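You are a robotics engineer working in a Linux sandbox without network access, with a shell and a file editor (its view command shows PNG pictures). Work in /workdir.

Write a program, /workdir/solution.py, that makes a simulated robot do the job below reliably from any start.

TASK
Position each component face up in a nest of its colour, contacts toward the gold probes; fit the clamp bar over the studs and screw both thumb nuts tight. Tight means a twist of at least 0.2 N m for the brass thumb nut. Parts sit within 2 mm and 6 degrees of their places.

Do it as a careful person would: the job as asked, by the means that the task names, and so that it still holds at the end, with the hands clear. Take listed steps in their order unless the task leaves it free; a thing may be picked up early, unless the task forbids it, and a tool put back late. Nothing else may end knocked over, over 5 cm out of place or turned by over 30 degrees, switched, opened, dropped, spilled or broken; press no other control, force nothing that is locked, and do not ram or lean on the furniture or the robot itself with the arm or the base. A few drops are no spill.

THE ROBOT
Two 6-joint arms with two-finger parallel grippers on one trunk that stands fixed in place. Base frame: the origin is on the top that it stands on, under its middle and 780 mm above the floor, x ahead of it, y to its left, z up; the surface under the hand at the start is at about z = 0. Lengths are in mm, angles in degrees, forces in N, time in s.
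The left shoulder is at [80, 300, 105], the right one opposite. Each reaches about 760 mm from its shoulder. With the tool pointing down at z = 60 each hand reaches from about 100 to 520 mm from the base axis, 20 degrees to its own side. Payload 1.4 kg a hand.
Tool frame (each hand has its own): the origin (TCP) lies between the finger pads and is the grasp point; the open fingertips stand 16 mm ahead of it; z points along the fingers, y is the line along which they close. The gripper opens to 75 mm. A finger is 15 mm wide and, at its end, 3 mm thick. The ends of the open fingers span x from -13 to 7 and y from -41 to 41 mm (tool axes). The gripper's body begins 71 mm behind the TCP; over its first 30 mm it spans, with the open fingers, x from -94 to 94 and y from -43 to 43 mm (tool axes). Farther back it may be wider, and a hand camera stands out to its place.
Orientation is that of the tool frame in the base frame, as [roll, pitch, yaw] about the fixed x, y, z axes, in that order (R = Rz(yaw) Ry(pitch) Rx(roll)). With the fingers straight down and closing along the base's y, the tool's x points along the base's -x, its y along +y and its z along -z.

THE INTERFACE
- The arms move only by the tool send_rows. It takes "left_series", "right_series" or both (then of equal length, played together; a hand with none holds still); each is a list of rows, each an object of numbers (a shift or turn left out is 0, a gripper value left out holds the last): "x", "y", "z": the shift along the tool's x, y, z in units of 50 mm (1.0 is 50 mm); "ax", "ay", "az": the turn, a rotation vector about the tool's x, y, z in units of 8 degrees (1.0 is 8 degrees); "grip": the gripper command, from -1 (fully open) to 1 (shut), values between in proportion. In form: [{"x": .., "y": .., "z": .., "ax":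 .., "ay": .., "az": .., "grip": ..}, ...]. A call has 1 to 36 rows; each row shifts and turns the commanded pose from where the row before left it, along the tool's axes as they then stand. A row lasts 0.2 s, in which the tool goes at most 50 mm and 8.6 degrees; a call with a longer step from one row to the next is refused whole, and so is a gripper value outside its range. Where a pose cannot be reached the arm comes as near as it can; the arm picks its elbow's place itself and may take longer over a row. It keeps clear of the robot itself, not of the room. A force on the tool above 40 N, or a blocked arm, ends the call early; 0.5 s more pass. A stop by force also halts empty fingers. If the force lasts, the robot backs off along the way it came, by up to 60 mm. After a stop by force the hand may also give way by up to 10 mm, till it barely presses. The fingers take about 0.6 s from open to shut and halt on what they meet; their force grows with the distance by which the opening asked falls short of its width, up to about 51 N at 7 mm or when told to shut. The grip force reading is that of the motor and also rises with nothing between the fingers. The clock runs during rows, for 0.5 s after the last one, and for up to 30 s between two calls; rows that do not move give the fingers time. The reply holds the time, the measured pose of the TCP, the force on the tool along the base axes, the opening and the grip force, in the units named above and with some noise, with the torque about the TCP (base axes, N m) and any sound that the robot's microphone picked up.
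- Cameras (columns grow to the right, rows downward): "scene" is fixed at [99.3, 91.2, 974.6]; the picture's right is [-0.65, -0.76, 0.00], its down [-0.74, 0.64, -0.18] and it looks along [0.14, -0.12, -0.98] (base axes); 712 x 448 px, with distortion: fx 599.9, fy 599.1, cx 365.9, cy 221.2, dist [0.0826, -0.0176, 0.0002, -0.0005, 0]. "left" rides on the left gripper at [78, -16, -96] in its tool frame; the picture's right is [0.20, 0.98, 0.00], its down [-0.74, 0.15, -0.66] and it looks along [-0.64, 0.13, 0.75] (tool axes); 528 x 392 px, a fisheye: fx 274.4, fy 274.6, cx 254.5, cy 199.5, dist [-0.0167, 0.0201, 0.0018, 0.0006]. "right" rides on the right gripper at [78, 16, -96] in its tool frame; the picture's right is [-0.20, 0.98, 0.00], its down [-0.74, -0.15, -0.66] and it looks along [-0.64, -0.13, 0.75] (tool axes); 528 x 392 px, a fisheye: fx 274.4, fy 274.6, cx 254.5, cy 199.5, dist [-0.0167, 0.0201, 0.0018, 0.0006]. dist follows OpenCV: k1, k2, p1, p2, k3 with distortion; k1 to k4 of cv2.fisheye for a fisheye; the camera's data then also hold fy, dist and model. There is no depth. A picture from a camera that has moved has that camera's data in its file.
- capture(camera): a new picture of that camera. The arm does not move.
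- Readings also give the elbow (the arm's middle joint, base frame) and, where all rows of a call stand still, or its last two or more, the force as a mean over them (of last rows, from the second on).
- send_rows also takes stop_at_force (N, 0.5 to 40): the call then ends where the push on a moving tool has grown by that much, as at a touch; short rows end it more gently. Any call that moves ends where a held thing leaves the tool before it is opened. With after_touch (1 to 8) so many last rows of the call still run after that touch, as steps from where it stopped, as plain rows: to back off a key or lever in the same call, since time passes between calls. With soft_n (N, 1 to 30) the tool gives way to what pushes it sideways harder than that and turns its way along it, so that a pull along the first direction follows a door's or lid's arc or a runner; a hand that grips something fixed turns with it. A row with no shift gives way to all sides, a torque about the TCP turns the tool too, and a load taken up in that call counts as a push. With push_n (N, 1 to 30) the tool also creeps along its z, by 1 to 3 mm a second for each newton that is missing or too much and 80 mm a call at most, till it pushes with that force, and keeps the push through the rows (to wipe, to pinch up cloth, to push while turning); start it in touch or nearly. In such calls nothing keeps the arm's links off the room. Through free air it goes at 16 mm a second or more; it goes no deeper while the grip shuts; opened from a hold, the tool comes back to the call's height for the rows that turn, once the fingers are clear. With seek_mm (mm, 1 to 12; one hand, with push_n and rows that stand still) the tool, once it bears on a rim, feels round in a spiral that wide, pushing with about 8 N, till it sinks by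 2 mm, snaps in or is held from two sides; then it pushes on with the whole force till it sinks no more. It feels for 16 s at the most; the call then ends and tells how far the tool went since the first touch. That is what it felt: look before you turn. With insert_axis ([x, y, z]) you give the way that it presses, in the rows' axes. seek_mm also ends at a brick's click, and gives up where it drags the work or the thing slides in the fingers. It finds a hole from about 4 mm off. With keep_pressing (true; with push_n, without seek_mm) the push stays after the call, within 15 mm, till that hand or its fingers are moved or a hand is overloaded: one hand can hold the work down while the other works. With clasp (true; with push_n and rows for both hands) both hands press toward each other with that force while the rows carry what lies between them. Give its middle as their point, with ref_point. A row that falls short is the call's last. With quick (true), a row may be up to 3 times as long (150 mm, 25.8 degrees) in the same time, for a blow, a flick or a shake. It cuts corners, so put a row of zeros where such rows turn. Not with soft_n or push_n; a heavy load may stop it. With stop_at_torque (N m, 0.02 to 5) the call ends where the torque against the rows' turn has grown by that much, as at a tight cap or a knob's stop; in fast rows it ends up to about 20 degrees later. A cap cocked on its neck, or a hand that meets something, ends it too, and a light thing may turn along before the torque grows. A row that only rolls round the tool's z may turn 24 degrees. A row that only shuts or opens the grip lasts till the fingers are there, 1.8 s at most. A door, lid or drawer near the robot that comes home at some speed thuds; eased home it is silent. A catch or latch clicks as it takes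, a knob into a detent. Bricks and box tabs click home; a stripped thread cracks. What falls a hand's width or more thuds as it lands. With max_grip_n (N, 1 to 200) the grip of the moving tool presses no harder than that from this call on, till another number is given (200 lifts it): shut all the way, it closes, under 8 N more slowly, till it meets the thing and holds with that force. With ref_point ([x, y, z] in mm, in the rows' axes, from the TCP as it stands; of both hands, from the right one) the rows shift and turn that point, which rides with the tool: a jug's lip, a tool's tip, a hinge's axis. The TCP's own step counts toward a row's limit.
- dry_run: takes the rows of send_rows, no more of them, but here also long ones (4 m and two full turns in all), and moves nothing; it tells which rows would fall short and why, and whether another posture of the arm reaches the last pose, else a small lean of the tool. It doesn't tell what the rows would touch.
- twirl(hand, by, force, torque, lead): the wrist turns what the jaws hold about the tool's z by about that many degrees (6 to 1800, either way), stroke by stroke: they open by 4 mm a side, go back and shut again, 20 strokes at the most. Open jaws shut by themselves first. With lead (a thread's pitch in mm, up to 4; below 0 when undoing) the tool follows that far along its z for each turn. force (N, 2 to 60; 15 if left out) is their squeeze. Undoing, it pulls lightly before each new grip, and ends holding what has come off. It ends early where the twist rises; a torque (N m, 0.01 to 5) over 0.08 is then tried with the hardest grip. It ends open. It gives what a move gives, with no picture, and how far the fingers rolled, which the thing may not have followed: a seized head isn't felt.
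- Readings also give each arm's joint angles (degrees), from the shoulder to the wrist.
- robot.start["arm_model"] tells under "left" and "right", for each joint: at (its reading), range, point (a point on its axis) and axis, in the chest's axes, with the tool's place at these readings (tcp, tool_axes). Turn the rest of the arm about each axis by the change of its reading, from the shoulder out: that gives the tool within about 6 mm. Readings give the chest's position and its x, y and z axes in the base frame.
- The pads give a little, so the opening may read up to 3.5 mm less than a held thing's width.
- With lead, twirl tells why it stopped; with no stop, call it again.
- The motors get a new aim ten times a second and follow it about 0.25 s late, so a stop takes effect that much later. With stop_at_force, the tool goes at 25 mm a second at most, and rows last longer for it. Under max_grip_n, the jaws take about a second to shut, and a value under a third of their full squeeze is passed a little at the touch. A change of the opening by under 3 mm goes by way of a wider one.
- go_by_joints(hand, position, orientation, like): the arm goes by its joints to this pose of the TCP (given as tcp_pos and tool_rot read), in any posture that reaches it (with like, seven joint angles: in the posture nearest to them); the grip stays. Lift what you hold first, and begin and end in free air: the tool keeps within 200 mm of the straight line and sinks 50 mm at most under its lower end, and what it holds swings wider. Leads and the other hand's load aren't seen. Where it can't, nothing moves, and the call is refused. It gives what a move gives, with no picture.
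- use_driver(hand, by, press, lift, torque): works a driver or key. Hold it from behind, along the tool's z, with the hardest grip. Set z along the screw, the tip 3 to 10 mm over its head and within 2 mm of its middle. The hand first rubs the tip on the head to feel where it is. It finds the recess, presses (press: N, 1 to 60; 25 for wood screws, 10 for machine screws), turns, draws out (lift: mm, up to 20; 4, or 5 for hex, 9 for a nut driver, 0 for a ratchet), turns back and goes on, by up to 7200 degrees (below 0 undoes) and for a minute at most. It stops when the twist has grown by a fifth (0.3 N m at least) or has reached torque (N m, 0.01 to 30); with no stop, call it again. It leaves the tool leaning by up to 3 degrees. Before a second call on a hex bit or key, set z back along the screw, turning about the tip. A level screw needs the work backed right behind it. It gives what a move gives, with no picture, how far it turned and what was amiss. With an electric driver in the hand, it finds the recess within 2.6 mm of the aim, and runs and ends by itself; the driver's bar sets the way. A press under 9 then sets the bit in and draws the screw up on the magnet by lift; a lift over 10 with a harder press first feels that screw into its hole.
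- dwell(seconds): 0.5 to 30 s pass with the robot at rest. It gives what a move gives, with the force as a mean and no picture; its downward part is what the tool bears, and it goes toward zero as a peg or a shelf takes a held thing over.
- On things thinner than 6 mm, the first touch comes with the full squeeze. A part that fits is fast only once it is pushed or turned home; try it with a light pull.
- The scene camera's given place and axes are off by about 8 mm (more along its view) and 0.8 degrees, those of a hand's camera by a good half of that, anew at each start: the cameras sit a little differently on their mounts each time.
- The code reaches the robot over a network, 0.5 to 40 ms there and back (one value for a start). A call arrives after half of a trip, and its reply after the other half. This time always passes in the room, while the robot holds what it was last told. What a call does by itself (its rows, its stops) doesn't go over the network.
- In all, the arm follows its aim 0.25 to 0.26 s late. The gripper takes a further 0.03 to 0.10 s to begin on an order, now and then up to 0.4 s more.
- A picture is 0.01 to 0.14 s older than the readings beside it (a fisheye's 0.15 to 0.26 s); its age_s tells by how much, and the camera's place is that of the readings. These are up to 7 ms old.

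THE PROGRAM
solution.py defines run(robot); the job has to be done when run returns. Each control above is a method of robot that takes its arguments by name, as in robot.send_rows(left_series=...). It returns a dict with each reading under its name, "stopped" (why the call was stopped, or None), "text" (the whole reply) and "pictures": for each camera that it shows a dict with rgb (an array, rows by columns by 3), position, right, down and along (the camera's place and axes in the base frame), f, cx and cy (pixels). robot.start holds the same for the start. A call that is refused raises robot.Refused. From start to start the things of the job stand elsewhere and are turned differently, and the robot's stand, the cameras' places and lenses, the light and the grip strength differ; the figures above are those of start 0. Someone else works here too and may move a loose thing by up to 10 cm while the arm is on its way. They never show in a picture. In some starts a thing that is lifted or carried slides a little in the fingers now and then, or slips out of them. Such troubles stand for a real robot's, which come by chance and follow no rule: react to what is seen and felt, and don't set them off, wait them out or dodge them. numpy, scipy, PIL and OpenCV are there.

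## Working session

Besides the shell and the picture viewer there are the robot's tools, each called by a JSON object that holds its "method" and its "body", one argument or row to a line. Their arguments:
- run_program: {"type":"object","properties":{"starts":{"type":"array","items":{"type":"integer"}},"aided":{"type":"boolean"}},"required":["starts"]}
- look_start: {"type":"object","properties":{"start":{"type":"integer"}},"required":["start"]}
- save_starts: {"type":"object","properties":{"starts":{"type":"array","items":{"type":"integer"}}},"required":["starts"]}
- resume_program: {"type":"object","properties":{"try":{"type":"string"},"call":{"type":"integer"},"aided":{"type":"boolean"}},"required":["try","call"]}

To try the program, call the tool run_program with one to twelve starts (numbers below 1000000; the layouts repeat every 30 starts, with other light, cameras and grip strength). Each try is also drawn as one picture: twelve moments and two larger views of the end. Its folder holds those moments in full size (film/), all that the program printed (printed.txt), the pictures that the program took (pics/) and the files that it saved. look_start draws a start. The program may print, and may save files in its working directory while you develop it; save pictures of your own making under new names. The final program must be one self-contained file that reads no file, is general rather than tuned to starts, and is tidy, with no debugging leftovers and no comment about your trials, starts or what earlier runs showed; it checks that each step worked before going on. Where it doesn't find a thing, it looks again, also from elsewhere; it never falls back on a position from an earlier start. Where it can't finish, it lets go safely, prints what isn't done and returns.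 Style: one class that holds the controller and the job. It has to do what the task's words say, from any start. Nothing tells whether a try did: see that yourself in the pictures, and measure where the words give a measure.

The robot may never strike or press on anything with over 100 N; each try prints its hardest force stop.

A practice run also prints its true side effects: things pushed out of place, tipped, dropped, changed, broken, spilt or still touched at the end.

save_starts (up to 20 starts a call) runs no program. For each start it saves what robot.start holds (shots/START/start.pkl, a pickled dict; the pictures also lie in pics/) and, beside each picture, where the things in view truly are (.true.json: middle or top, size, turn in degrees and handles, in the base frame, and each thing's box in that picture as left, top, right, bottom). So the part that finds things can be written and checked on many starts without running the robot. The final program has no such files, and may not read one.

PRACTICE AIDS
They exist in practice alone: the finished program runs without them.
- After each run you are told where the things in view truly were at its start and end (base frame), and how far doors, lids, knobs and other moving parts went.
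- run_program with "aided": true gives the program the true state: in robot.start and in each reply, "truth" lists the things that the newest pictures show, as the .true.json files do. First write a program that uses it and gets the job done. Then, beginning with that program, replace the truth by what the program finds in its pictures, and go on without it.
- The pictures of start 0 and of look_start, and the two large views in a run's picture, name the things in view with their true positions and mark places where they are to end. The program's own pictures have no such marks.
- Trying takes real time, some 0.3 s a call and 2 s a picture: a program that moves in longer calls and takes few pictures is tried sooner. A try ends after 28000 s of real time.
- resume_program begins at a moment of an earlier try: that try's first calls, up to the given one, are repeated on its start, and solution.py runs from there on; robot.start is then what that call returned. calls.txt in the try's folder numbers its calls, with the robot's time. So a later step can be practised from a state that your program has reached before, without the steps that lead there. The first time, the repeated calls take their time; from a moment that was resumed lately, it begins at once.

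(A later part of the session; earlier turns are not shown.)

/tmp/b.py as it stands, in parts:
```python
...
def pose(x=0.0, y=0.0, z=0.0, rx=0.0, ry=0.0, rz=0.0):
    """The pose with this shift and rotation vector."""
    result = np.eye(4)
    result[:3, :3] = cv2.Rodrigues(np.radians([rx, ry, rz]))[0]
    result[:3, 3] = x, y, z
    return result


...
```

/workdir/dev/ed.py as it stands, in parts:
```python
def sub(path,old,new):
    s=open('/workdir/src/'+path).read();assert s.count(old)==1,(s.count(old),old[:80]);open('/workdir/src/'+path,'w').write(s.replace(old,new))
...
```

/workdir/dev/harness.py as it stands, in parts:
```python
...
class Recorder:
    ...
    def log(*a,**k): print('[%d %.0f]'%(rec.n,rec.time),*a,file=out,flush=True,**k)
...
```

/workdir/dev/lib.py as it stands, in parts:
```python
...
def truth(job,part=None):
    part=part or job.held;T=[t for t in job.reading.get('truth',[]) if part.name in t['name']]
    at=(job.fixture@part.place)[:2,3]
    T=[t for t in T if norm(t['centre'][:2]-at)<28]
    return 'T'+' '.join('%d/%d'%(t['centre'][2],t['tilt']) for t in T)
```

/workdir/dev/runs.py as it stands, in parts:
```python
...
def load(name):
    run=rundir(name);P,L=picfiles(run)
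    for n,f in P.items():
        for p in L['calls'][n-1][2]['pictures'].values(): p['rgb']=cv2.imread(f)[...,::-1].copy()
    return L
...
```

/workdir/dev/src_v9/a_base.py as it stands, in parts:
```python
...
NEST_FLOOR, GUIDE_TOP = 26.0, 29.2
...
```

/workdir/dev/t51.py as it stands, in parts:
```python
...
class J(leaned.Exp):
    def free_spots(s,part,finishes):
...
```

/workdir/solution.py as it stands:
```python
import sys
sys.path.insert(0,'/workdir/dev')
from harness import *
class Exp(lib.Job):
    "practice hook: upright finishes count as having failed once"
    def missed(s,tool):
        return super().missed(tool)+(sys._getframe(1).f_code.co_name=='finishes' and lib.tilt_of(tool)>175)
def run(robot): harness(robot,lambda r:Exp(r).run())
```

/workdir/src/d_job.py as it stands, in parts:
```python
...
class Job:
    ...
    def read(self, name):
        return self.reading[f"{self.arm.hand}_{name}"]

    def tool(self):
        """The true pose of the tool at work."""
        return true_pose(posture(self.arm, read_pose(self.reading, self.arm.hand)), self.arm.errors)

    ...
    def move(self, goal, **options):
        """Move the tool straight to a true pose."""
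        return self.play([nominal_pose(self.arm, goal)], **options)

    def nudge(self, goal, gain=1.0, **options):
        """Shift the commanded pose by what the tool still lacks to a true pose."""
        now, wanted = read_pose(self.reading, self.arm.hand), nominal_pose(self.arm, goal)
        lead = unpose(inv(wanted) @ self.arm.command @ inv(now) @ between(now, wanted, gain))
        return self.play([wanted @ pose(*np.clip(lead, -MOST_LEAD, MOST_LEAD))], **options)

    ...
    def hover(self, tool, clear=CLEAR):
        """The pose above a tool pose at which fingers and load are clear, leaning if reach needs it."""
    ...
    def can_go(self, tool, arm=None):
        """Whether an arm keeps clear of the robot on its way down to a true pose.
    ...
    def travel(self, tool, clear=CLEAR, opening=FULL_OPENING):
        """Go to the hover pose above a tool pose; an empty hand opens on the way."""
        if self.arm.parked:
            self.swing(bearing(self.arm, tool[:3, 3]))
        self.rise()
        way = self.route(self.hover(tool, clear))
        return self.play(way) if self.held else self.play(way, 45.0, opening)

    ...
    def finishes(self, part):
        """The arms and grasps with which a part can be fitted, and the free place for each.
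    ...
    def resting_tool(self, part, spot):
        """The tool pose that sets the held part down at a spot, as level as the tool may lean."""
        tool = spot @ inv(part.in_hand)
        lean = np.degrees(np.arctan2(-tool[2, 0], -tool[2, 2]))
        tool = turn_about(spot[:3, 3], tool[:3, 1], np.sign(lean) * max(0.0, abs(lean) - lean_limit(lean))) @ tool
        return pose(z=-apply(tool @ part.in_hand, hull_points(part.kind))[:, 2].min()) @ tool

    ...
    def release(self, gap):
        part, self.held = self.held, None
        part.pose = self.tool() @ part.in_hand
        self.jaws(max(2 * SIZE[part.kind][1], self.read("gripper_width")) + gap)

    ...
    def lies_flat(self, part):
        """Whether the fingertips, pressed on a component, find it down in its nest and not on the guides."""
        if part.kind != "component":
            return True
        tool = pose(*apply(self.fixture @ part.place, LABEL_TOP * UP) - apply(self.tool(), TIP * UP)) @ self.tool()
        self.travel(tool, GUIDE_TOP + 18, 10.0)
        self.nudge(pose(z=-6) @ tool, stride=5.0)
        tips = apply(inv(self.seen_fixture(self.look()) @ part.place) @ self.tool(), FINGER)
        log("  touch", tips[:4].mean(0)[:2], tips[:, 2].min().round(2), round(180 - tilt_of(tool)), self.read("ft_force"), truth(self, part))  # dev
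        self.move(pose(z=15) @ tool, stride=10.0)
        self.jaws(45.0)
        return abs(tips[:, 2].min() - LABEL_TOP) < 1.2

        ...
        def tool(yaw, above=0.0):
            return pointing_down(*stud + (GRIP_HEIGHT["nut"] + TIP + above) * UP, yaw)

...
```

```bash
cd /workdir && sed -n 278,600p src/d_job.py
```

```text
        if norm(unpose(inv(self.fixture) @ found)[[0, 1, 5]]) > 5:
            self.fixture = pose(*found[:2, 3], rz=yaw_of(found))
        return found

    def without_lookalikes(self, view, part):
        """For a nut, the view without the other things on the fixture that look like brass."""
        if part.kind != "nut":
            return view
        solids = [corners((NEST[0], 10, 14)) + [x, 29 * np.sign(y), PLATE[2]]
                  for (x, y), colour in zip(NESTS, self.colours) if colour == "yellow"]
        solids += [apply(other.place, hull_points("nut"))
                   for other in self.fitted if other.kind == "nut" and other is not part]
        return masked(view, [apply(self.fixture, solid) for solid in solids], 2)

    def at_fixture(self, frame, margin=0.0):
        """Whether a pose lies over the fixture's plate or within a margin of it."""
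        return np.all(np.abs(apply(inv(self.fixture), frame[:3, 3])[:2]) < PLATE[:2] + margin)

    def visible(self, view, part, hint):
        """The poses of the loose parts like this one in a view of the hand's camera."""
        view, length = self.without_lookalikes(view, part), SIZE[part.kind][0]
        guesses = [hint]
        for height in LEVELS if self.at_fixture(hint, 3 * length) else LEVELS[:1]:
            below = pose(*hint[:2, 3], height, rz=yaw_of(hint))
            guesses += [guess for guess in guess_parts(view, part.kind, part.colour, height) + [below]
                        if height == LEVELS[0] or self.at_fixture(guess, length)]
        fits = [locate(view, part.kind, guess) for guess in guesses if norm((guess - view.pose)[:2, 3]) < 220]
        known, found = [self.fixture @ other.place for other in self.fitted if other.name == part.name], []
        for frame, quality in sorted(fits, key=lambda pair: -pair[1]):
            if quality > 0.5: log("   cand", unpose(frame), round(quality, 2))  # dev
            spots = pixels(view, [each[:3, 3] for each in [frame] + known + found])
            if quality > SURE[part.kind] and np.all(norm(spots[1:] - spots[0], axis=1) > 18):
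                found.append(at_rest(view, part.kind, frame))
        return found

    def lookouts(self, part):
        """Poses worth a look for a part: where it was last, what the scene shows, then everywhere."""
        on_fixture = [self.fixture @ pose(x) for x in (-45, 45)]
        if part.pose is not None:
            yield from [part.pose] + (on_fixture if self.at_fixture(part.pose, 30) else [])
        for fresh in (False, True):
            if fresh:
                self.look_at_scene()
            guesses = [fit_part(self.scene, part.kind, guess, [4, 4, 1, 1, 1, 8])
                       for guess in guess_parts(self.scene, part.kind, part.colour, LEVELS[0])
                       if not self.at_fixture(guess)]
            log("  scene guesses", [(g[:2, 3].round().tolist(), round(float(q), 2)) for g, q in guesses])  # dev
            for guess, quality in sorted(guesses, key=lambda pair: -pair[1]):
                if quality > (0.3 if fresh else 0.6):
                    yield guess
        yield from on_fixture
        for x, y in itertools.product((330, 180), range(-200, 601, 160)):
            yield pose(x, y)

    def align_scene(self, part):
        """Make the scene camera agree with the hand's around a loose part that both show."""
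        for guess in guess_parts(self.scene, part.kind, part.colour, LEVELS[0]):
            shift = (part.pose - guess)[:2, 3]
            if norm(shift) < 15 and not self.at_fixture(guess):
                self.scene.pose = pose(*shift) @ self.scene.pose
                return

    def find(self, part):
        """Look for a loose part of the right kind and colour. Notes its pose and gives a close view."""
        for hint in self.lookouts(part):
            for last in (False, True):
                spot = hint[:3, 3]
                if min(distance(arm, spot) for arm in self.arms) > 520:
                    break
                view = self.look_down_on(spot)
                log("  lookout", spot, self.arm.hand)  # dev
                hint = min(self.visible(view, part, hint), key=lambda frame: norm(frame[:3, 3] - spot), default=None)
                if hint is None:
                    break
                if last or norm(hint[:3, 3] - spot) < 40:
                    part.pose = hint
                    self.align_scene(part)
                    return view
        raise Trouble("it was not found")

    # ---- planning

    def grasps(self, kind, leans=(0,), twists=(0,), shifts=(0,)):
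        """The ways to hold a part, each with the tool's pose in the part's frame.

        A twisted grasp or one shifted aside is for parts that lie too near the robot for any other.
        """
        toward_camera = 15.0 if kind == "bar" else 0.0
        return [Record(yaw=yaw, lean=lean, awkward=abs(twist) + abs(shift) / 2,
                       dbg=(yaw, lean, twist, shift),  # dev
                       opening=2 * SIZE[kind][int(yaw % 180 == 0)] + 13 + 0.4 * abs(twist) + 2 * abs(shift),
                       tool=pointing_down(0, 0, GRIP_HEIGHT[kind] + 3 + (kind != "nut") * abs(lean) / 12, yaw + twist)
                       @ pose(toward_camera, shift, ry=lean) @ pose(z=3 - TIP))
                for yaw in range(0, 360, {"component": 90, "bar": 180, "nut": 30}[kind])
                for lean, twist, shift in itertools.product(leans, twists, shifts)]

    def free_places(self, part):
        return [place for place in part.places
                if all(norm((place - other.place)[:3, 3]) > 1 for other in self.fitted)]

    def missed(self, tool):
        """How often work at about this tool pose has failed."""
        return sum(norm(unpose(inv(miss) @ tool)) < 10 for miss in self.misses)

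    def finishes(self, part):
        """The arms and grasps with which a part can be fitted, and the free place for each.

        They are upright ones, unless all of those have failed or are out of reach.
        """
        options = []
        for arm, place, grasp in itertools.product(self.arms, self.free_places(part),
                                                   self.grasps(part.kind, (0, -15, 15))):
            tool = self.fixture @ place @ grasp.tool
            if part.kind == "nut" or grasp.yaw % 180 == 0:
                options.append(Record(arm=arm, place=place, grasp=grasp, tool=tool,
                                      rank=2 * self.missed(tool) + (grasp.lean != 0)))
        for rank in sorted({option.rank for option in options}):
            found = [option for option in options if option.rank == rank]
            for each in found:
                each.margin = min(20, *(reach_margin(each.arm, pose(z=height) @ each.tool)
                                        for height in (0, ENTRY[part.kind] + 10)))
            found = [each for each in found if each.margin > 3 and self.can_go(each.tool, each.arm)]
            if found:
                return found
        raise Trouble("its place is out of reach")

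    def risk_from(self, views):
        """A function that tells how cramped the hand would be at a pose; 0 means plenty of room.

        It counts coming near the bins or the fixture, having the view cut off by a bin, standing low
        in room that no view shows free and, weighted by wary, hanging over big things of unknown height.
        """
        fixture = [corners(PLATE), corners((58, 39, COLLAR_TOP))]
        fixture += [corners((5, 5, STUD_TOP)) + [x, 0, 0] for x in (-STUD_X, STUD_X)]
        fixture += [apply(part.place, hull_points(part.kind)) for part in self.fitted]
        fixture, bins = [apply(self.fixture, solid) for solid in fixture], bin_solids(self.scene)
        low = low_mask(self.scene, self.ground, fixture + bins)
        sights = [(view, bare_mask(view, self.ground) | view.free - masked(view, fixture).free) for view in views]

        def in_doubt(points):
            hidden = np.all([sample(bare, pixels(view, points)) == 0 for view, bare in sights], 0)
            return np.mean(hidden & (points[:, 2] < CLEAR - 6))

        def risk(tool, opening, wary=0.15):
            fingers, rest = (apply(tool, points) for points in hand_points(opening + 5))
            blind = clearance(apply(tool, np.linspace(TIP * UP, UNDERSIDES[-1][0], 12)), bins) < 10
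            room = min(clearance(np.r_[fingers, rest], fixture), clearance(np.r_[fingers, rest], bins) - 10)
            overhang = np.mean(sample(low, pixels(self.scene, rest)) == 0)
            self.dbg = round(room), round(float(overhang), 2); self.low = low  # dev
            return in_doubt(fingers) + 2 * in_doubt(rest) + max(0, 6 - room) / 25 + blind / 4 + wary * overhang

        return risk

    def plan(self, part, view):
        """The best pick: an arm, a grasp, and the finish that suits them if there is one."""
        finishes, risk, picks = self.finishes(part), self.risk_from([view, self.scene]), []
        leans = [side * lean for lean in (15, 23, 30, 46, 57, 70, 145, 165) for side in (-1, 1)]
        plain = self.grasps(part.kind, [0, *leans, 180])
        awkward = self.grasps(part.kind, (0, -12, 12, -23, 23), (0, -18, 18, -33, 33), (0, -13, 13))
        for grasps, least_merit in ((plain, -40), (awkward, -np.inf)):
            for arm, grasp in itertools.product(self.arms, grasps):
                tool = part.pose @ grasp.tool
                if 180 - tilt_of(tool) > lean_limit(tilt_of(part.pose)) or grasp.opening > FULL_OPENING + 5:
                    continue
                margin = min(reach_margin(arm, tool @ pose(z=-height)) for height in (0, 20))
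                if margin < 2.5:
                    continue
                finish = max((each for each in finishes
                              if each.arm is arm and each.grasp.lean == grasp.lean and not grasp.awkward
                              and (part.kind != "component" or each.grasp.yaw == grasp.yaw)),
                             key=lambda each: each.margin, default=None)
                merit = (min(margin, 12) + (20 + finish.margin / 4 if finish else 0) + 8 * (arm is self.arm)
                         - 150 * risk(tool, grasp.opening) - 30 * self.missed(tool)
                         - abs(grasp.lean) / 3 - grasp.awkward - 60 * abs(tool[2, 1]))
                picks.append(Record(arm=arm, grasp=grasp, finish=finish, finishes=finishes, merit=merit))
                picks[-1].dbg = (arm.hand[0], *grasp.dbg, round(margin), round(float(risk(tool, grasp.opening)), 2), self.dbg, finish and round(finish.margin), round(merit))  # dev
            log("  plan", [p.dbg for p in sorted(picks, key=lambda p: -p.merit)[:4]])  # dev
            for pick in sorted(picks, key=lambda each: -each.merit):
                if pick.merit > least_merit and self.can_go(part.pose @ pick.grasp.tool, pick.arm):
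                    log("  chosen", pick.dbg)  # dev
                    return pick
        raise Trouble("it lies where no hand can take it")

    def footprint(self, part, frame, margin=13):
        """Points of the table that a part put down at this pose needs free, with the fingers."""
        return apply(frame, plane_grid(*SIZE[part.kind][:2] + margin, 3))

    def resting_tool(self, part, spot):
        """The tool pose that sets the held part down at a spot, as level as the tool may lean."""
        tool = spot @ inv(part.in_hand)
        lean = np.degrees(np.arctan2(-tool[2, 0], -tool[2, 2]))
        tool = turn_about(spot[:3, 3], tool[:3, 1], np.sign(lean) * max(0.0, abs(lean) - lean_limit(lean))) @ tool
        return pose(z=-apply(tool @ part.in_hand, hull_points(part.kind))[:, 2].min()) @ tool

    def free_spots(self, part, finishes):
        """Bare places for the held part from which it can be taken for one of the finishes."""
        def roomy(tool):
            return risk(tool, 2 * SIZE[part.kind][1] + 13, wary) < 0.12

        bare, risk = bare_mask(self.scene, self.ground), self.risk_from([self.scene])
        middle = (self.tool()[:2, 3] + self.fixture[:2, 3] + [200, 0]) / 3
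        grid = sorted((xy for xy in itertools.product(range(130, 400, 15), range(-240, 560, 15))
                       if min(distance(arm, xy) for arm in self.arms) > NEAREST + 15),
                      key=lambda xy: norm(xy - middle))
        for (wary, room), (x, y) in itertools.product(((10, 22), (10, 15), (0.2, 15)), grid):
            choices = []
            for yaw in range(0, 360, 15 if part.kind == "bar" else 30):
                spot = pose(x, y, rz=yaw)
                if not sample(bare, pixels(self.scene, self.footprint(part, spot, room))).all():
                    continue
                tool = self.resting_tool(part, spot)
                margin = reach_margin(self.arm, pose(z=20) @ tool)
                if margin > 6 and roomy(tool) and (not finishes or any(
                        reach_margin(each.arm, pose(z=20) @ spot @ each.grasp.tool) > 12
                        and roomy(spot @ each.grasp.tool) for each in finishes)):
                    choices.append((margin, spot))
            for _, spot in sorted(choices, key=lambda pair: -pair[0]):
                if self.can_go(self.resting_tool(part, spot)):
                    yield spot
                    break

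    # ---- handling

    def track(self, part):
        """Update the pose of a loose part from a new view, unless a bin hides it."""
        view, fits = self.without_lookalikes(self.look(), part), []
        for shift in [np.zeros(3), *circle(6) * 6]:
            fits.append(fit_part(view, part.kind, pose(*shift) @ part.pose, [4, 4, 1.5, 1, 1, 3]))
            if fits[-1][1] > SURE[part.kind]:
                break
        found, quality = max(fits, key=lambda pair: pair[1])
        log("  pick", len(fits), unpose(found), round(quality, 2))  # dev
        sight = np.linspace(part.pose[:3, 3], view.pose[:3, 3], 20)
        if quality < SURE[part.kind] and clearance(sight, bin_solids(self.scene)) < 10:
            return
        if quality < SURE[part.kind] - 0.1:
            raise Trouble("it is no longer where it was seen")
        part.pose = at_rest(view, part.kind, found)

    def pick(self, part, grasp, opening):
        """Close in on a part under the camera's guidance and grip it."""
        self.misses.append(part.pose @ grasp)
        self.travel(part.pose @ grasp, opening=opening)
        above = SIZE[part.kind][2] - GRIP_HEIGHT[part.kind]
        for height in (above + 16, above + 2, 0.0):
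            self.track(part)
            goal = part.pose @ grasp @ pose(z=-height)
            if self.at_fixture(goal) and part.pose[2, 3] > NEST_FLOOR - 3:
                goal[2, 3] = max(goal[2, 3], GUIDE_TOP + TIP + 1)
            if not self.nudge(goal, stride=20.0) or (self.tool() - goal)[2, 3] > (9 if height else 5):
                raise Trouble("the hand did not get to it")
        self.settle(goal, [0.8, 2.0, 0.9, 2, 2, 2])
        if norm((goal - self.tool())[:3, 3]) > 4.5:
            raise Trouble("something is in the way of the hand")
        part.in_hand = inv(grasp)
        part.in_hand[:3, 3] = (inv(self.tool()) @ part.pose)[:3, 3] * [1, 0, 1]
        self.jaws(0.0, max_grip_n=25 if part.kind == "component" else 200)
        log("  width", self.read("gripper_width"), self.read("finger_force"))  # dev
        self.held = part
        self.scene = masked(self.scene, [apply(part.pose, corners(SIZE[part.kind] + [6, 6, 0]))])
        self.check_hold()
        self.misses.pop()

    def check_hold(self):
        if not -4.0 < self.read("gripper_width") - 2 * SIZE[self.held.kind][1] < 8.0:
            self.release(13.0)
            raise Trouble("it is not in the fingers")

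    def along_sight(self, in_hand, deeper):
        """A pose in the hand, moved along the camera's line of sight to lie so much deeper."""
        sight = (in_hand - self.arm.mount)[:3, 3]
        return pose(*sight * deeper / sight[2]) @ in_hand

    def watch(self):
        """See in one picture how the part sits in the hand and where the fixture is.

        That tells too little of a small part's depth and tilt in the fingers, so these are kept.
        """
        view = self.look()
        self.check_hold()
        part, tool, small = self.held, self.tool(), self.held.kind in FACE
        expected, plain, tilt = tool @ part.in_hand, self.without_lookalikes(view, part), 1 if small else 6
        found, quality = fit_part(plain, part.kind, expected, [3, 0.5, 3, 0.5, tilt, 0.5])
        first = quality  # dev
        if quality < SURE[part.kind]:
            starts = [expected @ pose(x, 0, -2, ry=tilt * turn) for x in range(-8, 9, 4) for turn in (-2, 0, 2)]
            found, quality = max((fit_part(plain, part.kind, start, [3, 1, 3, 2, tilt, 2]) for start in starts),
                                 key=lambda pair: pair[1])
        log("   in hand", unpose(inv(expected) @ found), round(first, 3), round(quality, 3), self.read("gripper_width"))  # dev
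        if quality < SURE[part.kind] - 0.1:
            raise Trouble("it has shifted in the fingers")
        found = inv(tool) @ found
        if small:
            was, face = (frame @ pose(z=FACE[part.kind]) for frame in (part.in_hand, found))
            face = self.along_sight(face, (was - face)[2, 3])
            found = pose(*(face - was)[:3, 3]) @ part.in_hand
        part.in_hand, self.seen = found, self.seen_fixture(view)

    def release(self, gap):
        part, self.held = self.held, None
        part.pose = self.tool() @ part.in_hand
        self.jaws(max(2 * SIZE[part.kind][1], self.read("gripper_width")) + gap)

    def put_down(self, part, finishes=()):
        """Set the part in the hand down on a bare spot of the table."""
        self.rise()
        for spot in self.free_spots(part, finishes):
            log("  spot", unpose(spot))  # dev
            tool = self.resting_tool(part, spot)
            arrived = self.travel(tool)
            self.check_hold()
            view = masked(self.look(), [apply(self.tool() @ part.in_hand, corners(SIZE[part.kind]))], 10)
            spots = pixels(view, self.footprint(part, spot))
            shown = sample(cv2.erode(view.free, np.ones((15, 15))), spots)
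            blocked = np.mean(shown > sample(bare_mask(view, self.ground), spots))
            log("  blocked", blocked)  # dev
            if arrived and blocked < 0.03:
                self.move(pose(z=10) @ tool, stride=20.0)
                self.nudge(pose(z=-2) @ tool, stride=4.0)
                self.release(13.0)
                self.move(self.tool() @ pose(z=-15))
                return
        raise Trouble("there is no room to put it down")
```

```bash
cd /workdir/dev && cp -r ../src src_v10 && cat ed.py && cat > e1.py <<'EOF'
from ed import *
sub(D, '''    def free_spots(self, part, finishes):
        """Bare places for the held part from which it can be taken for one of the finishes."""
''', '''    def free_spots(self, part, finishes):
        """Bare places for the held part, well apart, from which it can be taken for one of the finishes."""
''')
sub(D, '''        for (wary, room), (x, y) in itertools.product(((10, 22), (10, 15), (0.2, 15)), grid):
            choices = []
''', '''        given = []
        for (wary, room), (x, y) in itertools.product(((10, 22), (10, 15), (0.8, 15), (0.2, 15)), grid):
            if any(norm(other[:2, 3] - [x, y]) < 40 for other in given):
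                continue
            choices = []
''')
sub(D, '''                if self.can_go(self.resting_tool(part, spot)):
                    yield spot
''', '''                if self.can_go(self.resting_tool(part, spot)):
                    given.append(spot)
                    yield spot
''')
sub(D, '''            if arrived and blocked < 0.03:
                self.move(pose(z=10) @ tool, stride=20.0)
                self.nudge(pose(z=-2) @ tool, stride=4.0)
                self.release(13.0)
''', '''            if arrived and blocked < 0.03 and self.lower(tool):
                self.release(13.0)
''')
sub(D, '''    def put_down(self, part, finishes=()):
''', '''    def lower(self, tool):
        """Ease the held part down to the table. Tells whether it got there."""
        self.move(pose(z=10) @ tool, stride=12.0)
        log("  lower", (self.tool() - tool)[:3, 3], self.read("ft_force"))  # dev
        if (self.tool() - tool)[2, 3] < 14:
            self.nudge(pose(z=-1) @ tool, stride=4.0)
            log("  lower", (self.tool() - tool)[:3, 3], self.read("ft_force"), truth(self))  # dev
        return (self.tool() - tool)[2, 3] < 6

    def put_down(self, part, finishes=()):
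''')
sub(D, '''        self.travel(tool, GUIDE_TOP + 18, 10.0)
        self.nudge(pose(z=-6) @ tool, stride=5.0)
''', '''        tool = self.hover(tool, 0.0)
        self.travel(tool, GUIDE_TOP + 18, 10.0)
        self.nudge(pose(z=-6) @ tool, stride=5.0)
''')
sub(D, 'LABEL_TOP) < 1.2', 'LABEL_TOP) < 1.5')
EOF
python3 e1.py; cd /workdir; cat dev/full.py; cat dev/harness.py; cat dev/build.py; cat dev/sm
```

```text
def sub(path,old,new):
    s=open('/workdir/src/'+path).read();assert s.count(old)==1,(s.count(old),old[:80]);open('/workdir/src/'+path,'w').write(s.replace(old,new))
def swap(path,start,end,new):
    "replace from the text start up to (not including) the text end"
    s=open('/workdir/src/'+path).read();assert s.count(start)==1,(s.count(start),start)
    a=s.index(start);b=s.index(end,a) if end else len(s);open('/workdir/src/'+path,'w').write(s[:a]+new+s[b:])
A,B,C,D='a_base.py','b_parts.py','c_arm.py','d_job.py'
import sys
sys.path.insert(0,'/workdir/dev')
from harness import *
def run(robot): harness(robot,lib.run)
import lib, pickle, traceback, time, copy
from lib import *
class Recorder:
    def __init__(s,robot):
        s.robot=robot;s.start=robot.start;s.Refused=robot.Refused;s.calls=[];s.truth={};s.npic=0;s.n=0
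    def __getattr__(s,name):
        def f(**kw):
            try: r=getattr(s.robot,name)(**kw)
            except s.robot.Refused as e:
                s.n+=1;s.calls.append((name,kw,('refused',str(e))));lib.log('REFUSED',name,e);raise
            s.n+=1
            q=dict(r);q['pictures']={k:{a:b for a,b in p.items() if a!='rgb'} for k,p in r.get('pictures',{}).items()}
            s.calls.append((name,kw,q))
            if 'time' in r: s.time=r['time']
            if r.get('truth'): s.truth=r['truth']
            return r
        return f
def harness(robot,main):
    out=open('out.txt','w');rec=Recorder(robot);rec.time=0;t0=time.time()
    def log(*a,**k): print('[%d %.0f]'%(rec.n,rec.time),*a,file=out,flush=True,**k)
    lib.log=log;lib.mark=checkpoint
    try: main(rec)
    except Exception: traceback.print_exc(file=out);traceback.print_exc()
    log('real',round(time.time()-t0),'cpu',round(time.process_time()))
    pickle.dump(dict(start=robot.start,calls=rec.calls),open('log.pkl','wb'))
def checkpoint(job,name):
    d={k:v for k,v in vars(job).items() if k!='robot' and (k!='scene' or name=='cal')};pickle.dump(d,open(f'cp_{name}.pkl','wb'));lib.log('CHECKPOINT',name)
def restore(robot,path):
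    job=Job.__new__(Job);vars(job).update(pickle.load(open(path,'rb')));job.robot=robot;return job
import glob,sys
s=''.join(l for f in sorted(glob.glob('/workdir/src/[a-z]_*.py')) for l in open(f) if not l.rstrip().endswith('# dev'))
compile(s,'solution.py','exec');open(sys.argv[1] if len(sys.argv)>1 else '/workdir/solution.py','w').write(s)
print(len(s.split('\n')),'lines; longest',max(map(len,s.split('\n'))))
#!/bin/sh
# sm RUN... : one line per part
for r in "$@"; do for d in /workdir/runs/$r*; do echo "== $(basename $d)"; grep -E "DROP|FIT|TROUBLE|STOP|JIGGLE|chosen|AIM|  spot|real|Error|SYNC|twist" $d/out.txt | sed -E 's/^\[([0-9]+) [0-9]+\] +(FIT|TROUBLE|STOP)/\1 \2/; s/^\[[0-9]+ [0-9]+\] +//; s/; the commanded.*//; s/stopped in row//; s/component//; s/SYNC.*/S/; s/AIM .*/A/; s/JIGGLE/J/; s/chosen \((.*), \(.*/\1/; s/[ ,]+/ /g; s/spot \[ ?([-0-9]+)\. ([-0-9]+)\..*/spot \1 \2/; s/TROUBLE (seating a [a-z]+|tightening a thumb nut|fitting the clamp bar)/!!/' | tr -d "'" | awk '/FIT/ {printf "\n"} {printf "%s|", $0}'; echo; done; done
```

```bash
cd /workdir && cat src/a_base.py
```

```text
"""Seat six components in the test fixture, fit the clamp bar and tighten both thumb nuts.

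Lengths are in mm and angles in degrees. A pose is a 4 x 4 matrix in the world frame: the base
frame, tied to where the scene camera shows the fixture. Each hand is calibrated against the
fixture and its own fingers, and every grasp and fit is then guided by that hand's camera.
A thing's own frame has its origin in the middle of its underside.
"""
import contextlib
import itertools
from types import SimpleNamespace as Record

import cv2
import numpy as np
from numpy.linalg import inv, norm
from scipy.optimize import least_squares
from scipy.spatial.transform import Rotation
from scipy.special import erf

# The fixture: x runs through the studs, the probes stand along y = 0.
PLATE = np.array([91.7, 51.8, 17.5])        # half length, half width, top
NEST = np.array([15.3, 16.3])               # half sizes of a nest block
NEST_FLOOR, GUIDE_TOP = 26.0, 29.2
NESTS = [(x, y) for x in (-42.0, 0.0, 42.0) for y in (-22.6, 22.6)]
STUD_X, COLLAR_TOP, STUD_TOP = 76.0, 32.6, 57.0

# The loose parts: half length, half width, top. The fingers close along a part's y.
SIZE = {"component": np.array([13.0, 12.0, 6.0]),
        "bar": np.array([88.0, 20.0, 10.0]),
        "nut": np.array([13.0, 13.0, 17.0])}
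# On a component, whose contacts lie toward its -x: from x, to x, half width.
LABEL, CONTACT = (-7.1, 12.1, 11.12), (-13.0, -8.55, 1.85)
LABEL_TOP, CONTACT_PITCH = 6.6, 7.0
# The rims of a thumb nut: radius and height.
HUB, HEAD = [(7.0, 0.0), (7.0, 6.0)], [(12.1, 6.0), (12.5, 6.5), (12.5, 16.5), (12.1, 17.0)]
HOLE_RADIUS, BAR_HOLE = 3.1, 3.3

# Colours: range of hue, least saturation, and a typical RGB value.
COLOURS = {"red": (-20, 15, 0.45, (170, 48, 42)),
           "yellow": (40, 62, 0.6, (200, 162, 40)),
           "blue": (205, 240, 0.4, (45, 80, 155)),
           "green": (100, 143, 0.34, (45, 110, 58))}
NEST_COLOURS, BIN_COLOURS = ("red", "yellow", "blue"), ("green", "red")
BIN = np.array([75.0, 50.0, 60.0])          # the bins beside the parts: half length, half width, top

# The +y finger of a shut gripper, in tool axes: three cross-sections from the tip upward.
FINGER = np.array([[5.9, 0, 13.9], [6.4, 2.7, 14.5], [-4.0, 2.2, 13.0], [-4.6, 0, 13.8],
                   [4.7, 0, -12.1], [6.5, 7.6, -13.3], [-19.0, 7.0, -10.0], [-18.9, 0.3, -1.4],
                   [9.7, 0, -58.0], [6.6, 25.4, -56.0], [-38.0, 18.0, -42.0], [-45.9, 0.3, -42.0]])
# The undersides of the gripper's body and of its camera: middle and half sizes.
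UNDERSIDES = [((-44, 0, -62), (50, 45)), ((78, 0, -80), (16, 32))]
TIP = 14.5                                  # fingertips ahead of the TCP
FULL_OPENING = 75.0
STRAIGHT_ELBOW = 20.0                       # the elbow is kept bent beyond this reading
LENS_BLUR = 1.2                             # pixels
UP = np.array([0.0, 0.0, 1.0])


class Trouble(Exception):
    """A step did not work out."""


# ------------------------------------------------------------------------------- geometry

def pose(x=0.0, y=0.0, z=0.0, rx=0.0, ry=0.0, rz=0.0):
    """The pose with this shift and rotation vector."""
    result = np.eye(4)
    result[:3, :3] = cv2.Rodrigues(np.radians([rx, ry, rz]))[0]
    result[:3, 3] = x, y, z
    return result


def unpose(frame):
    """Shift and rotation vector of a pose."""
    return np.r_[frame[:3, 3], Rotation.from_matrix(frame[:3, :3]).as_rotvec(degrees=True)]


def apply(frame, points):
    return np.asarray(points, float) @ frame[:3, :3].T + frame[:3, 3]


def unit(vectors):
    return vectors / (norm(vectors, axis=-1, keepdims=True) + 1e-12)


def wrap(angle):
    return (angle + 180) % 360 - 180


def yaw_of(frame):
    return np.degrees(np.arctan2(frame[1, 0], frame[0, 0]))


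def tilt_of(frame):
    return np.degrees(np.arccos(np.clip(frame[2, 2], -1, 1)))


def between(start, end, share):
    return start @ pose(*unpose(inv(start) @ end) * share)


def corners(size):
    return np.array(list(itertools.product((-size[0], size[0]), (-size[1], size[1]), (0, size[2]))))


def circle(count):
    angles = np.arange(count) * 2 * np.pi / count
    return np.c_[np.cos(angles), np.sin(angles), np.zeros(count)]


def clearance(points, solids):
    """How far points stay from upright convex solids (below 0: how deep they are in one)."""
    ways = np.r_[circle(120), [UP]].T
    reaches = points @ ways
    return min(((reaches - (solid @ ways).max(0)).max(1).min() for solid in solids), default=np.inf)


def longest_run(values, test):
    """The longest stretch of consecutive values that pass a test."""
    return max((list(run) for passed, run in itertools.groupby(values, test) if passed), key=len, default=[])


def refine(residuals, found, prior, spread, noise, rounds=3, worth=50):
    """Robust Gauss-Newton steps on a pose that is expected within spread of prior.

    All residuals together count as no more than worth independent ones.
    """
    spread = np.asarray(spread, float)
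    for _ in range(rounds):
        now = residuals(found)
        slope = np.array([residuals(found @ pose(*step)) - now for step in np.eye(6) * 0.02]) / 0.02
        weighted = slope / (noise ** 2 + now ** 2) * min(1.0, worth / max(len(now), 1))
        pull = weighted @ now + unpose(inv(prior) @ found) / spread ** 2
        found = found @ pose(*-np.linalg.solve(weighted @ slope.T + np.diag(spread ** -2), pull))
    return found


# -------------------------------------------------------------------------------- cameras

def given_pose(picture):
    """The camera's pose as the robot reports it."""
    frame = pose(*picture["position"])
    axes = np.c_[picture["right"], picture["down"], picture["along"]]
    frame[:3, :3] = Rotation.from_matrix(axes).as_matrix()
    return frame


def make_view(picture, frame, balance=1.0):
    """A picture with its pose, its linear light and a mask of the pixels that show the room."""
    rgb = (np.asarray(picture["rgb"]) / 255 * balance).astype(np.float32)
    free = np.zeros(rgb.shape[:2], np.uint8)
    free[4:-4, 4:-4] = 1
    return Record(lens=picture, pose=frame, rgb=rgb, light=rgb ** 2.2, free=free,
                  on_hand=picture["model"] == "fisheye")


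def pixels(view, points):
    """Where world points appear in the picture."""
    lens, k = view.lens, view.lens["dist"]
    x, y, z = np.moveaxis(apply(inv(view.pose), points), -1, 0)
    if view.on_hand:
        radius = np.hypot(x, y) + 1e-9
        angle = np.arctan2(radius, z)
        scale = angle * np.polyval([k[3], k[2], k[1], k[0], 1], angle ** 2) / radius
        u, v = x * scale, y * scale
    else:
        x, y = x / z, y / z
        square = x * x + y * y
        scale = np.polyval([k[4], k[1], k[0], 1], square)
        u = x * scale + 2 * k[2] * x * y + k[3] * (square + 2 * x * x)
        v = y * scale + 2 * k[3] * x * y + k[2] * (square + 2 * y * y)
    return np.stack([lens["f"] * u + lens["cx"], lens["fy"] * v + lens["cy"]], -1)


def rays(view, spots):
    """World directions of the lines of sight through pixels."""
    lens = view.lens
    matrix = np.array([[lens["f"], 0, lens["cx"]], [0, lens["fy"], lens["cy"]], [0, 0, 1]])
    model = cv2.fisheye if view.on_hand else cv2
    flat = model.undistortPoints(np.array(spots, float).reshape(-1, 1, 2), matrix,
                                 np.array(lens["dist"], float)).reshape(-1, 2)
    return np.c_[flat, np.ones(len(flat))] @ view.pose[:3, :3].T


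def on_plane(view, directions, plane):
    """Where lines of sight meet the z = 0 plane of a pose, in that pose's x and y."""
    eye = apply(inv(plane), view.pose[:3, 3])
    directions = directions @ plane[:3, :3]
    return eye[:2] - directions[:, :2] * (abs(eye[2]) / np.minimum(directions[:, 2:] * np.sign(eye[2]), -1e-3))


def sample(image, spots):
    """Interpolated values of an image at pixels."""
    spots = np.asarray(spots, np.float32)
    grid = spots.reshape(len(spots), -1, 2)
    values = cv2.remap(image, grid[..., 0], grid[..., 1], cv2.INTER_LINEAR)
    return values.reshape(spots.shape[:-1] + image.shape[2:])


def plane_grid(half_x, half_y, step):
    x, y = np.meshgrid(np.arange(-half_x, half_x + step / 2, step),
                       np.arange(-half_y, half_y + step / 2, step))
    return np.stack([x, y, np.zeros_like(x)], -1)


def masked(view, solids, margin=3):
    """The view without the pixels that these convex solids cover."""
    free = view.free.copy()
    for points in solids:
        points = (points[:, None] + points[None]).reshape(-1, 3) / 2
        hull = cv2.convexHull(np.round(pixels(view, points)).astype(np.int32))
        cv2.fillConvexPoly(free, hull, 0)
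        cv2.polylines(free, [hull], True, 0, max(2 * margin, 1))
    return Record(**{**vars(view), "free": free})


def brass_mask(rgb):
    """The pixels that show brass, in light or shade, with its glints."""
    warm, blue = np.minimum(rgb[..., 0], rgb[..., 1]), rgb[..., 2]
    brass = ((warm - blue) / np.clip(warm + blue, 0.15, 0.8) > 0.26).astype(np.uint8)
    glints = (warm > 0.75) & (cv2.morphologyEx(blue, cv2.MORPH_TOPHAT, np.ones((15, 15))) > 0.15)
    return cv2.morphologyEx(brass | glints & cv2.dilate(brass, np.ones((9, 9))), cv2.MORPH_CLOSE, np.ones((5, 5)))


def colour_mask(rgb, colour):
    smooth = cv2.GaussianBlur(rgb, (0, 0), 0.7)
    if colour == "brass":
        return brass_mask(smooth)
    low, high, least, _ = COLOURS[colour]
    hue, saturation, value = cv2.split(cv2.cvtColor(smooth, cv2.COLOR_RGB2HSV))
    return (((hue - low) % 360 < high - low) & (saturation > least) & (value > 0.12)).astype(np.uint8)


# ------------------------------------------------------------------------------- outlines
# An outline is a set of edge points in a thing's frame, each with the edge's direction, the
# direction out of the thing, and the colour weights that fall across it (zeros: any change).

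def outline(points, along, outward, weights=(0, 0, 0)):
    return np.stack(np.broadcast_arrays(points, along, outward, weights), 1).astype(float)


def flat_outline(points, outward, weights=(0, 0, 0)):
    return outline(points, np.cross(outward, UP), outward, weights)


def rectangle(centre, half, shares, weights=(0, 0, 0)):
    """Outline of a level rectangle, with points at these shares of each half side."""
    sides = [(np.array(out), np.cross(out, UP)) for out in ((1, 0, 0), (-1, 0, 0), (0, 1, 0), (0, -1, 0))]
    return np.concatenate([
        flat_outline(centre + (out + np.outer(shares, along)) * [half[0], half[1], 0], out, weights)
        for out, along in sides])


def chroma(colour):
    """Colour weights that give this colour a high value and any grey none."""
    typical = (np.array(COLOURS[colour][3]) / 255) ** 2.2
    return unit(typical - typical.mean())


def edge_pixels(view, frame, edges):
    """Pixels of an outline, and its outward normals in the picture."""
    points, along, outward, _ = np.moveaxis(edges, 1, 0)
    spots = pixels(view, apply(frame, points))
    normals = unit(pixels(view, apply(frame, points + 0.1 * along)) - spots)[:, ::-1] * [1, -1]
    side = ((pixels(view, apply(frame, points + 0.1 * outward)) - spots) * normals).sum(1)
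    return spots, normals * np.sign(side)[:, None]


def find_edges(view, spots, normals, weights, reach):
    """Offsets along the normals to the strongest edge within reach, and which are real edges."""
    steps = np.arange(-reach - 1.5, reach + 1.6, 0.5)
    lines = spots[:, None] + steps[:, None] * normals[:, None]
    across = (normals[:, ::-1] * [1, -1])[:, None]
    smooth = cv2.GaussianBlur(view.light, (0, 0), 0.7)
    profile = sum(sample(smooth, lines + shift * across) for shift in (-1, 0, 1)) / 3
    fall, steps = profile[:, :-4] - profile[:, 4:], steps[3:-3]
    score = np.where(weights.any(1)[:, None], (fall * weights[:, None]).sum(-1), norm(fall, axis=-1))
    before, here, after = score[:, :-2], score[:, 1:-1], score[:, 2:]
    strength = here / np.sqrt(profile[:, 3:-3].mean(-1) + 0.005) * ((here >= before) & (here >= after))
    best = np.arange(len(spots)), np.argmax(strength * np.exp(-0.5 * (steps / reach) ** 2), 1)
    bend = np.minimum((before - 2 * here + after)[best], -1e-9)
    return steps[best[1]] + np.clip(0.25 * (before - after)[best] / bend, -1, 1), strength[best] > 0.035


def fit_outline(view, edges_at, prior, spread, reaches=(8, 4, 2)):
    """Fit a pose to the picture's edges. Gives it with the share and number of points that agree."""
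    found = prior
    for reach in reaches:
        edges = edges_at(found)
        spots, normals = edge_pixels(view, found, edges)
        shown = sample(view.free, spots) > 0 if len(edges) else np.zeros(0, bool)
        if shown.sum() < 12:
            return prior, 0.0, 0
        edges, spots, normals = edges[shown], spots[shown], normals[shown]
        offsets, real = find_edges(view, spots, normals, edges[:, 3], reach)
        points, seen, normals = edges[real, 0], (spots + offsets[:, None] * normals)[real], normals[real]

        def residuals(frame):
            return ((pixels(view, apply(frame, points)) - seen) * normals).sum(1)

        found = refine(residuals, found, prior, spread, reach / 5)
    agree = int((np.abs(residuals(found)) < 0.9).sum())
    return found, agree / shown.sum(), agree


# -------------------------------------------------------------------------------- fingers

def finger_solids(opening):
    """The fingers as four convex pieces, in tool axes."""
    return [(FINGER[first:first + 8] + [0, opening / 2, 0]) * [1, side, 1]
            for side in (-1, 1) for first in (0, 4)]


def hand_points(opening):
    """Points all over the fingers, and points all over the rest of the hand's underside."""
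    fingers = [solid[:, None] * share + solid * (1 - share)
               for solid in finger_solids(opening) for share in (0.25, 0.5)]
    rest = [(plane_grid(*half, 10) + middle).reshape(-1, 3) for middle, half in UNDERSIDES]
    return np.reshape(fingers, (-1, 3)), np.concatenate(rest)


def finger_outline(view, tool, opening):
    pieces = []
    for solid in finger_solids(opening):
        seen = apply(inv(view.pose) @ tool, solid)
        hull = cv2.convexHull((seen[:, :2] / seen[:, 2:]).astype(np.float32), returnPoints=False).ravel()
        for a, b in zip(hull, np.roll(hull, -1)):
            if a // 4 != b // 4 or solid[[a, b], 2].min() > 0:
                count = int(norm(solid[b] - solid[a]) / 2.5) + 2
                points = solid[a] + np.outer((np.arange(count) + 0.5) / count, solid[b] - solid[a])
                points = points[points[:, 2] > -40]
                pieces.append(outline(points, unit(solid[b] - solid[a]), unit(points - solid.mean(0)),
                                      -unit(np.ones(3))))
    return np.concatenate(pieces)


def fit_mount(view, opening):
    """The camera's true pose in the tool frame, from a view posed at its nominal place there."""
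    edges = finger_outline(view, np.eye(4), opening)
    normals = edge_pixels(view, np.eye(4), edges)[1]
    shifts = np.array(list(itertools.product(np.arange(-15, 15.1, 1.5), repeat=3)))
    spots = pixels(view, edges[:, 0] + shifts[:, None])
    smooth = cv2.GaussianBlur(view.rgb, (0, 0), 1.0)
    rise = sample(smooth, spots + 2.5 * normals) - sample(smooth, spots - 2.5 * normals)
    start = pose(*shifts[np.clip(rise, -0.03, 0.08).sum((1, 2)).argmax()])
    tool, share, _ = fit_outline(view, lambda frame: finger_outline(view, frame, opening), start,
                                 [5, 5, 5, 0.3, 0.3, 0.3], (6, 3, 2))
    return inv(tool) @ view.pose, share


# -------------------------------------------------------------------------------- fixture

def blobs(view, colour, height):
    """Patches of a colour as they would lie at this height: centre, short and long side, fill."""
    mask = colour_mask(view.rgb, colour) & view.free
    width = 5 if view.on_hand else 3
    mask = cv2.morphologyEx(mask, cv2.MORPH_OPEN, np.ones((width, width), np.uint8))
    found = []
    for contour in cv2.findContours(mask, cv2.RETR_EXTERNAL, cv2.CHAIN_APPROX_NONE)[0]:
        rim = contour[:, 0] + 0.5 * unit(contour[:, 0] - contour[:, 0].mean(0))
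        rim = on_plane(view, rays(view, rim), pose(z=height)).astype(np.float32)
        centre, sides, _ = cv2.minAreaRect(rim)
        found.append(Record(colour=colour, centre=np.array(centre), short=min(sides), long=max(sides),
                            fill=cv2.contourArea(rim) / max(sides[0] * sides[1], 1), contour=contour[:, 0]))
    return found


def spot_fixture(view, near=None, covered=False):
    """The fixture's rough pose from the pattern of its nests, or None.

    Of the two poses that fit, it is the one turned more like near. Covered means that the bar is on.
    """
    centres = np.array([blob.centre for colour in NEST_COLOURS for blob in blobs(view, colour, NEST_FLOOR)
                        if blob.short > (12 if covered else 22) and 25 < blob.long < 52])
    nests, best, least = np.array(NESTS) @ [1, 1.28j if covered else 1j], None, 30.0
    centres = centres.reshape(-1, 2) @ [1, 1j]
    for a, b in itertools.permutations(centres, 2):
        for first, second in itertools.combinations(nests, 2):
            turn = (b - a) / (second - first)
            if abs(abs(turn) - 1) < 0.15:
                middle = a - turn * first
                miss = np.abs((middle + turn * nests)[:, None] - centres).min(1).clip(max=10).sum()
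                if miss < least:
                    best, least = pose(middle.real, middle.imag, rz=np.angle(turn, deg=True)), miss
    if best is not None and near is not None and abs(yaw_of(inv(near) @ best)) > 90:
        return best @ pose(rz=180)
    return best


def align_nests(view, fixture, colours):
    """The fixture's pose, shifted to where the view shows the outer ends of its nests."""
    shifts, patch, score = plane_grid(46, 46, 2).reshape(-1, 1, 3), plane_grid(14, 7, 3.5).reshape(-1, 3), 0
    for (x, y), colour in zip(NESTS, colours):
        points = shifts + apply(fixture, patch + [x, 1.35 * y, GUIDE_TOP])
        score = score + sample(colour_mask(view.rgb, colour), pixels(view, points)).mean(1)
    return pose(*shifts[score >= 0.95 * score.max()].mean((0, 1))) @ fixture


def nest_colours(view, fixture):
    floors = [pixels(view, apply(fixture @ pose(x, y, NEST_FLOOR), plane_grid(9, 9, 3))) for x, y in NESTS]
    masks = {colour: colour_mask(view.rgb, colour) for colour in NEST_COLOURS}
    return [max(masks, key=lambda colour: sample(masks[colour], floor).sum()) for floor in floors]


def white_balance(view, fixture):
    """Channel gains that make the fixture's plate grey."""
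    points = rectangle(PLATE[2] * UP, (78, 46), np.linspace(-1, 1, 15))[:, 0]
    colours = sample(cv2.blur(view.rgb, (3, 3)), pixels(view, apply(fixture, points))) + 1e-3
    return np.clip(np.median(colours.mean(1, keepdims=True) / colours, 0), 0.8, 1.25)


def behind_boxes(points, eye, boxes):
    """Which points are hidden from the eye by boxes, each a lowest and a highest corner."""
    crossings = (np.asarray(boxes, float)[None] - points[:, None, None]) / (eye - points + 1e-9)[:, None, None]
    enter, leave = crossings.min(2).max(-1), crossings.max(2).min(-1)
    return ((leave > enter) & (leave > 0.004)).any(1)


def box(x, y, bottom, size):
    return [[x - size[0], y - size[1], bottom], [x + size[0], y + size[1], bottom + size[2]]]


def fixture_outline(view, frame, colours, loaded):
    """The edges of the plate and the nests that show; loaded lists the boxes of what is on them.

    The top of a wall that faces the camera is easily taken for its foot, so it counts less or not at all.
    """
    def facing(edges):
        return ((eye - edges[:, 0]) * edges[:, 2]).sum(1) > 2.5

    eye = apply(inv(frame), view.pose[:3, 3])
    plate = rectangle(PLATE[2] * UP, PLATE, np.linspace(-0.95, 0.95, 26))
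    pieces = [plate[~facing(plate)], plate[facing(plate)][::3]]
    boxes = [box(0, 0, 0, (60, 4, 29))] + list(loaded)
    for side in (-1, 1):
        boxes += [box(side * STUD_X, 0, 0, (9, 9, COLLAR_TOP + 1)), box(side * STUD_X, 0, 0, (5, 5, STUD_TOP))]
    for (x, y), colour in zip(NESTS, colours):
        boxes += [box(x, y, 0, (*NEST, NEST_FLOOR)), box(x, 0, 27, (9, 10, 4))]
        tops = [rectangle((x, y, GUIDE_TOP), NEST + 0.2, (-0.85, -0.75, 0.75, 0.85), chroma(colour))]
        if all(norm(np.mean(each, 0)[:2] - (x, y)) > 1 for each in loaded):
            tops.append(rectangle((x, y, NEST_FLOOR), NEST, np.linspace(-0.36, 0.36, 7), chroma(colour)))
        lacking = np.eye(3)[np.argmin(COLOURS[colour][3])]
        foot = rectangle((x, y, PLATE[2]), NEST, np.linspace(-0.8, 0.8, 7), -lacking)
        pieces += [top[~facing(top)] for top in tops] + [foot[facing(foot)]]
    edges = np.concatenate(pieces)
    return edges[~behind_boxes(edges[:, 0] + 0.05 * edges[:, 2], eye, boxes)]
```

```bash
cd /workdir && python3 - <<'EOF'
import glob,json,numpy as np
for d in sorted(glob.glob('shots/*'),key=lambda s:int(s.split('/')[1]))[:20]:
    f=glob.glob(d+'/pics/*scene*.true.json')[0]
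    t=json.load(open(f))
    things=t if isinstance(t,list) else t.get('things',t)
    it=things.items() if isinstance(things,dict) else [(x['name'],x) for x in things]
    for n,x in it:
        if 'fixture' in n:
            p=np.array(x.get('middle',x.get('top')))
            print(d,n,p.round(),round(np.hypot(p[0]-80,p[1]-300)),round(np.hypot(p[0]-80,p[1]+300)))
EOF
cat dev/lib.py; cp dev/full.py solution.py; cd dev; python3 -c "import lib"
```

```text
import glob as _g, pickle, json, time, sys, os
for _f in sorted(_g.glob('/workdir/src/[a-z]_*.py')):
    exec(compile(open(_f).read(), _f, 'exec'))
np.set_printoptions(precision=2,suppress=True,linewidth=200)
def truth(job,part=None):
    part=part or job.held;T=[t for t in job.reading.get('truth',[]) if part.name in t['name']]
    at=(job.fixture@part.place)[:2,3]
    T=[t for t in T if norm(t['centre'][:2]-at)<28]
    return 'T'+' '.join('%d/%d'%(t['centre'][2],t['tilt']) for t in T)AttributeError: 'NoneType' object has no attribute 'rint'

The above exception was the direct cause of the following exception:

Traceback (most recent call last):
  File "<stdin>", line 10, in <module>
TypeError: loop of ufunc does not support argument 0 of type NoneType which has no callable rint method
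```

```bash
cd /workdir && python3 - <<'EOF'
import glob,json,numpy as np
for d in sorted(glob.glob('shots/*'),key=lambda s:int(s.split('/')[1]))[:20]:
    f=glob.glob(d+'/pics/*scene*.true.json')[0]
    t=json.load(open(f))
    things=t if isinstance(t,list) else t.get('things',t)
    it=things.items() if isinstance(things,dict) else [(x['name'],x) for x in things]
    for n,x in it:
        if 'fixture' in n:
            p=np.array(x['centre'])
            print(d,n,p.round(),round(np.hypot(p[0]-80,p[1]-300)),round(np.hypot(p[0]-80,p[1]+300)))
EOF
```

```text
shots/0 test fixture [195. -64.  28.] 382 263
shots/1 test fixture [227. -63.  29.] 392 279
shots/2 test fixture [235. 120.  28.] 238 448
shots/3 test fixture [220. 100.  28.] 244 424
shots/4 test fixture [ 345. -103.   28.] 482 330
shots/5 test fixture [278. 140.  28.] 255 482
shots/6 test fixture [223.  34.  28.] 302 363
shots/7 test fixture [228. -89.  28.] 416 258
shots/8 test fixture [183. -65.  28.] 379 257
shots/9 test fixture [228. -68.  28.] 397 275
shots/10 test fixture [171. 144.  29.] 181 453
shots/11 test fixture [245. -26.  28.] 365 320
shots/12 test fixture [291.  98.  28.] 292 450
shots/13 test fixture [224. 159.  28.] 202 481
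shots/14 test fixture [284. 165.  28.] 245 508
shots/15 test fixture [285. -18.  28.] 378 349
shots/16 test fixture [226.  46.  28.] 293 376
shots/17 test fixture [262. -58.  29.] 402 303
shots/18 test fixture [310.  48.  28.] 341 417
shots/19 test fixture [226.  70.  28.] 272 398
```

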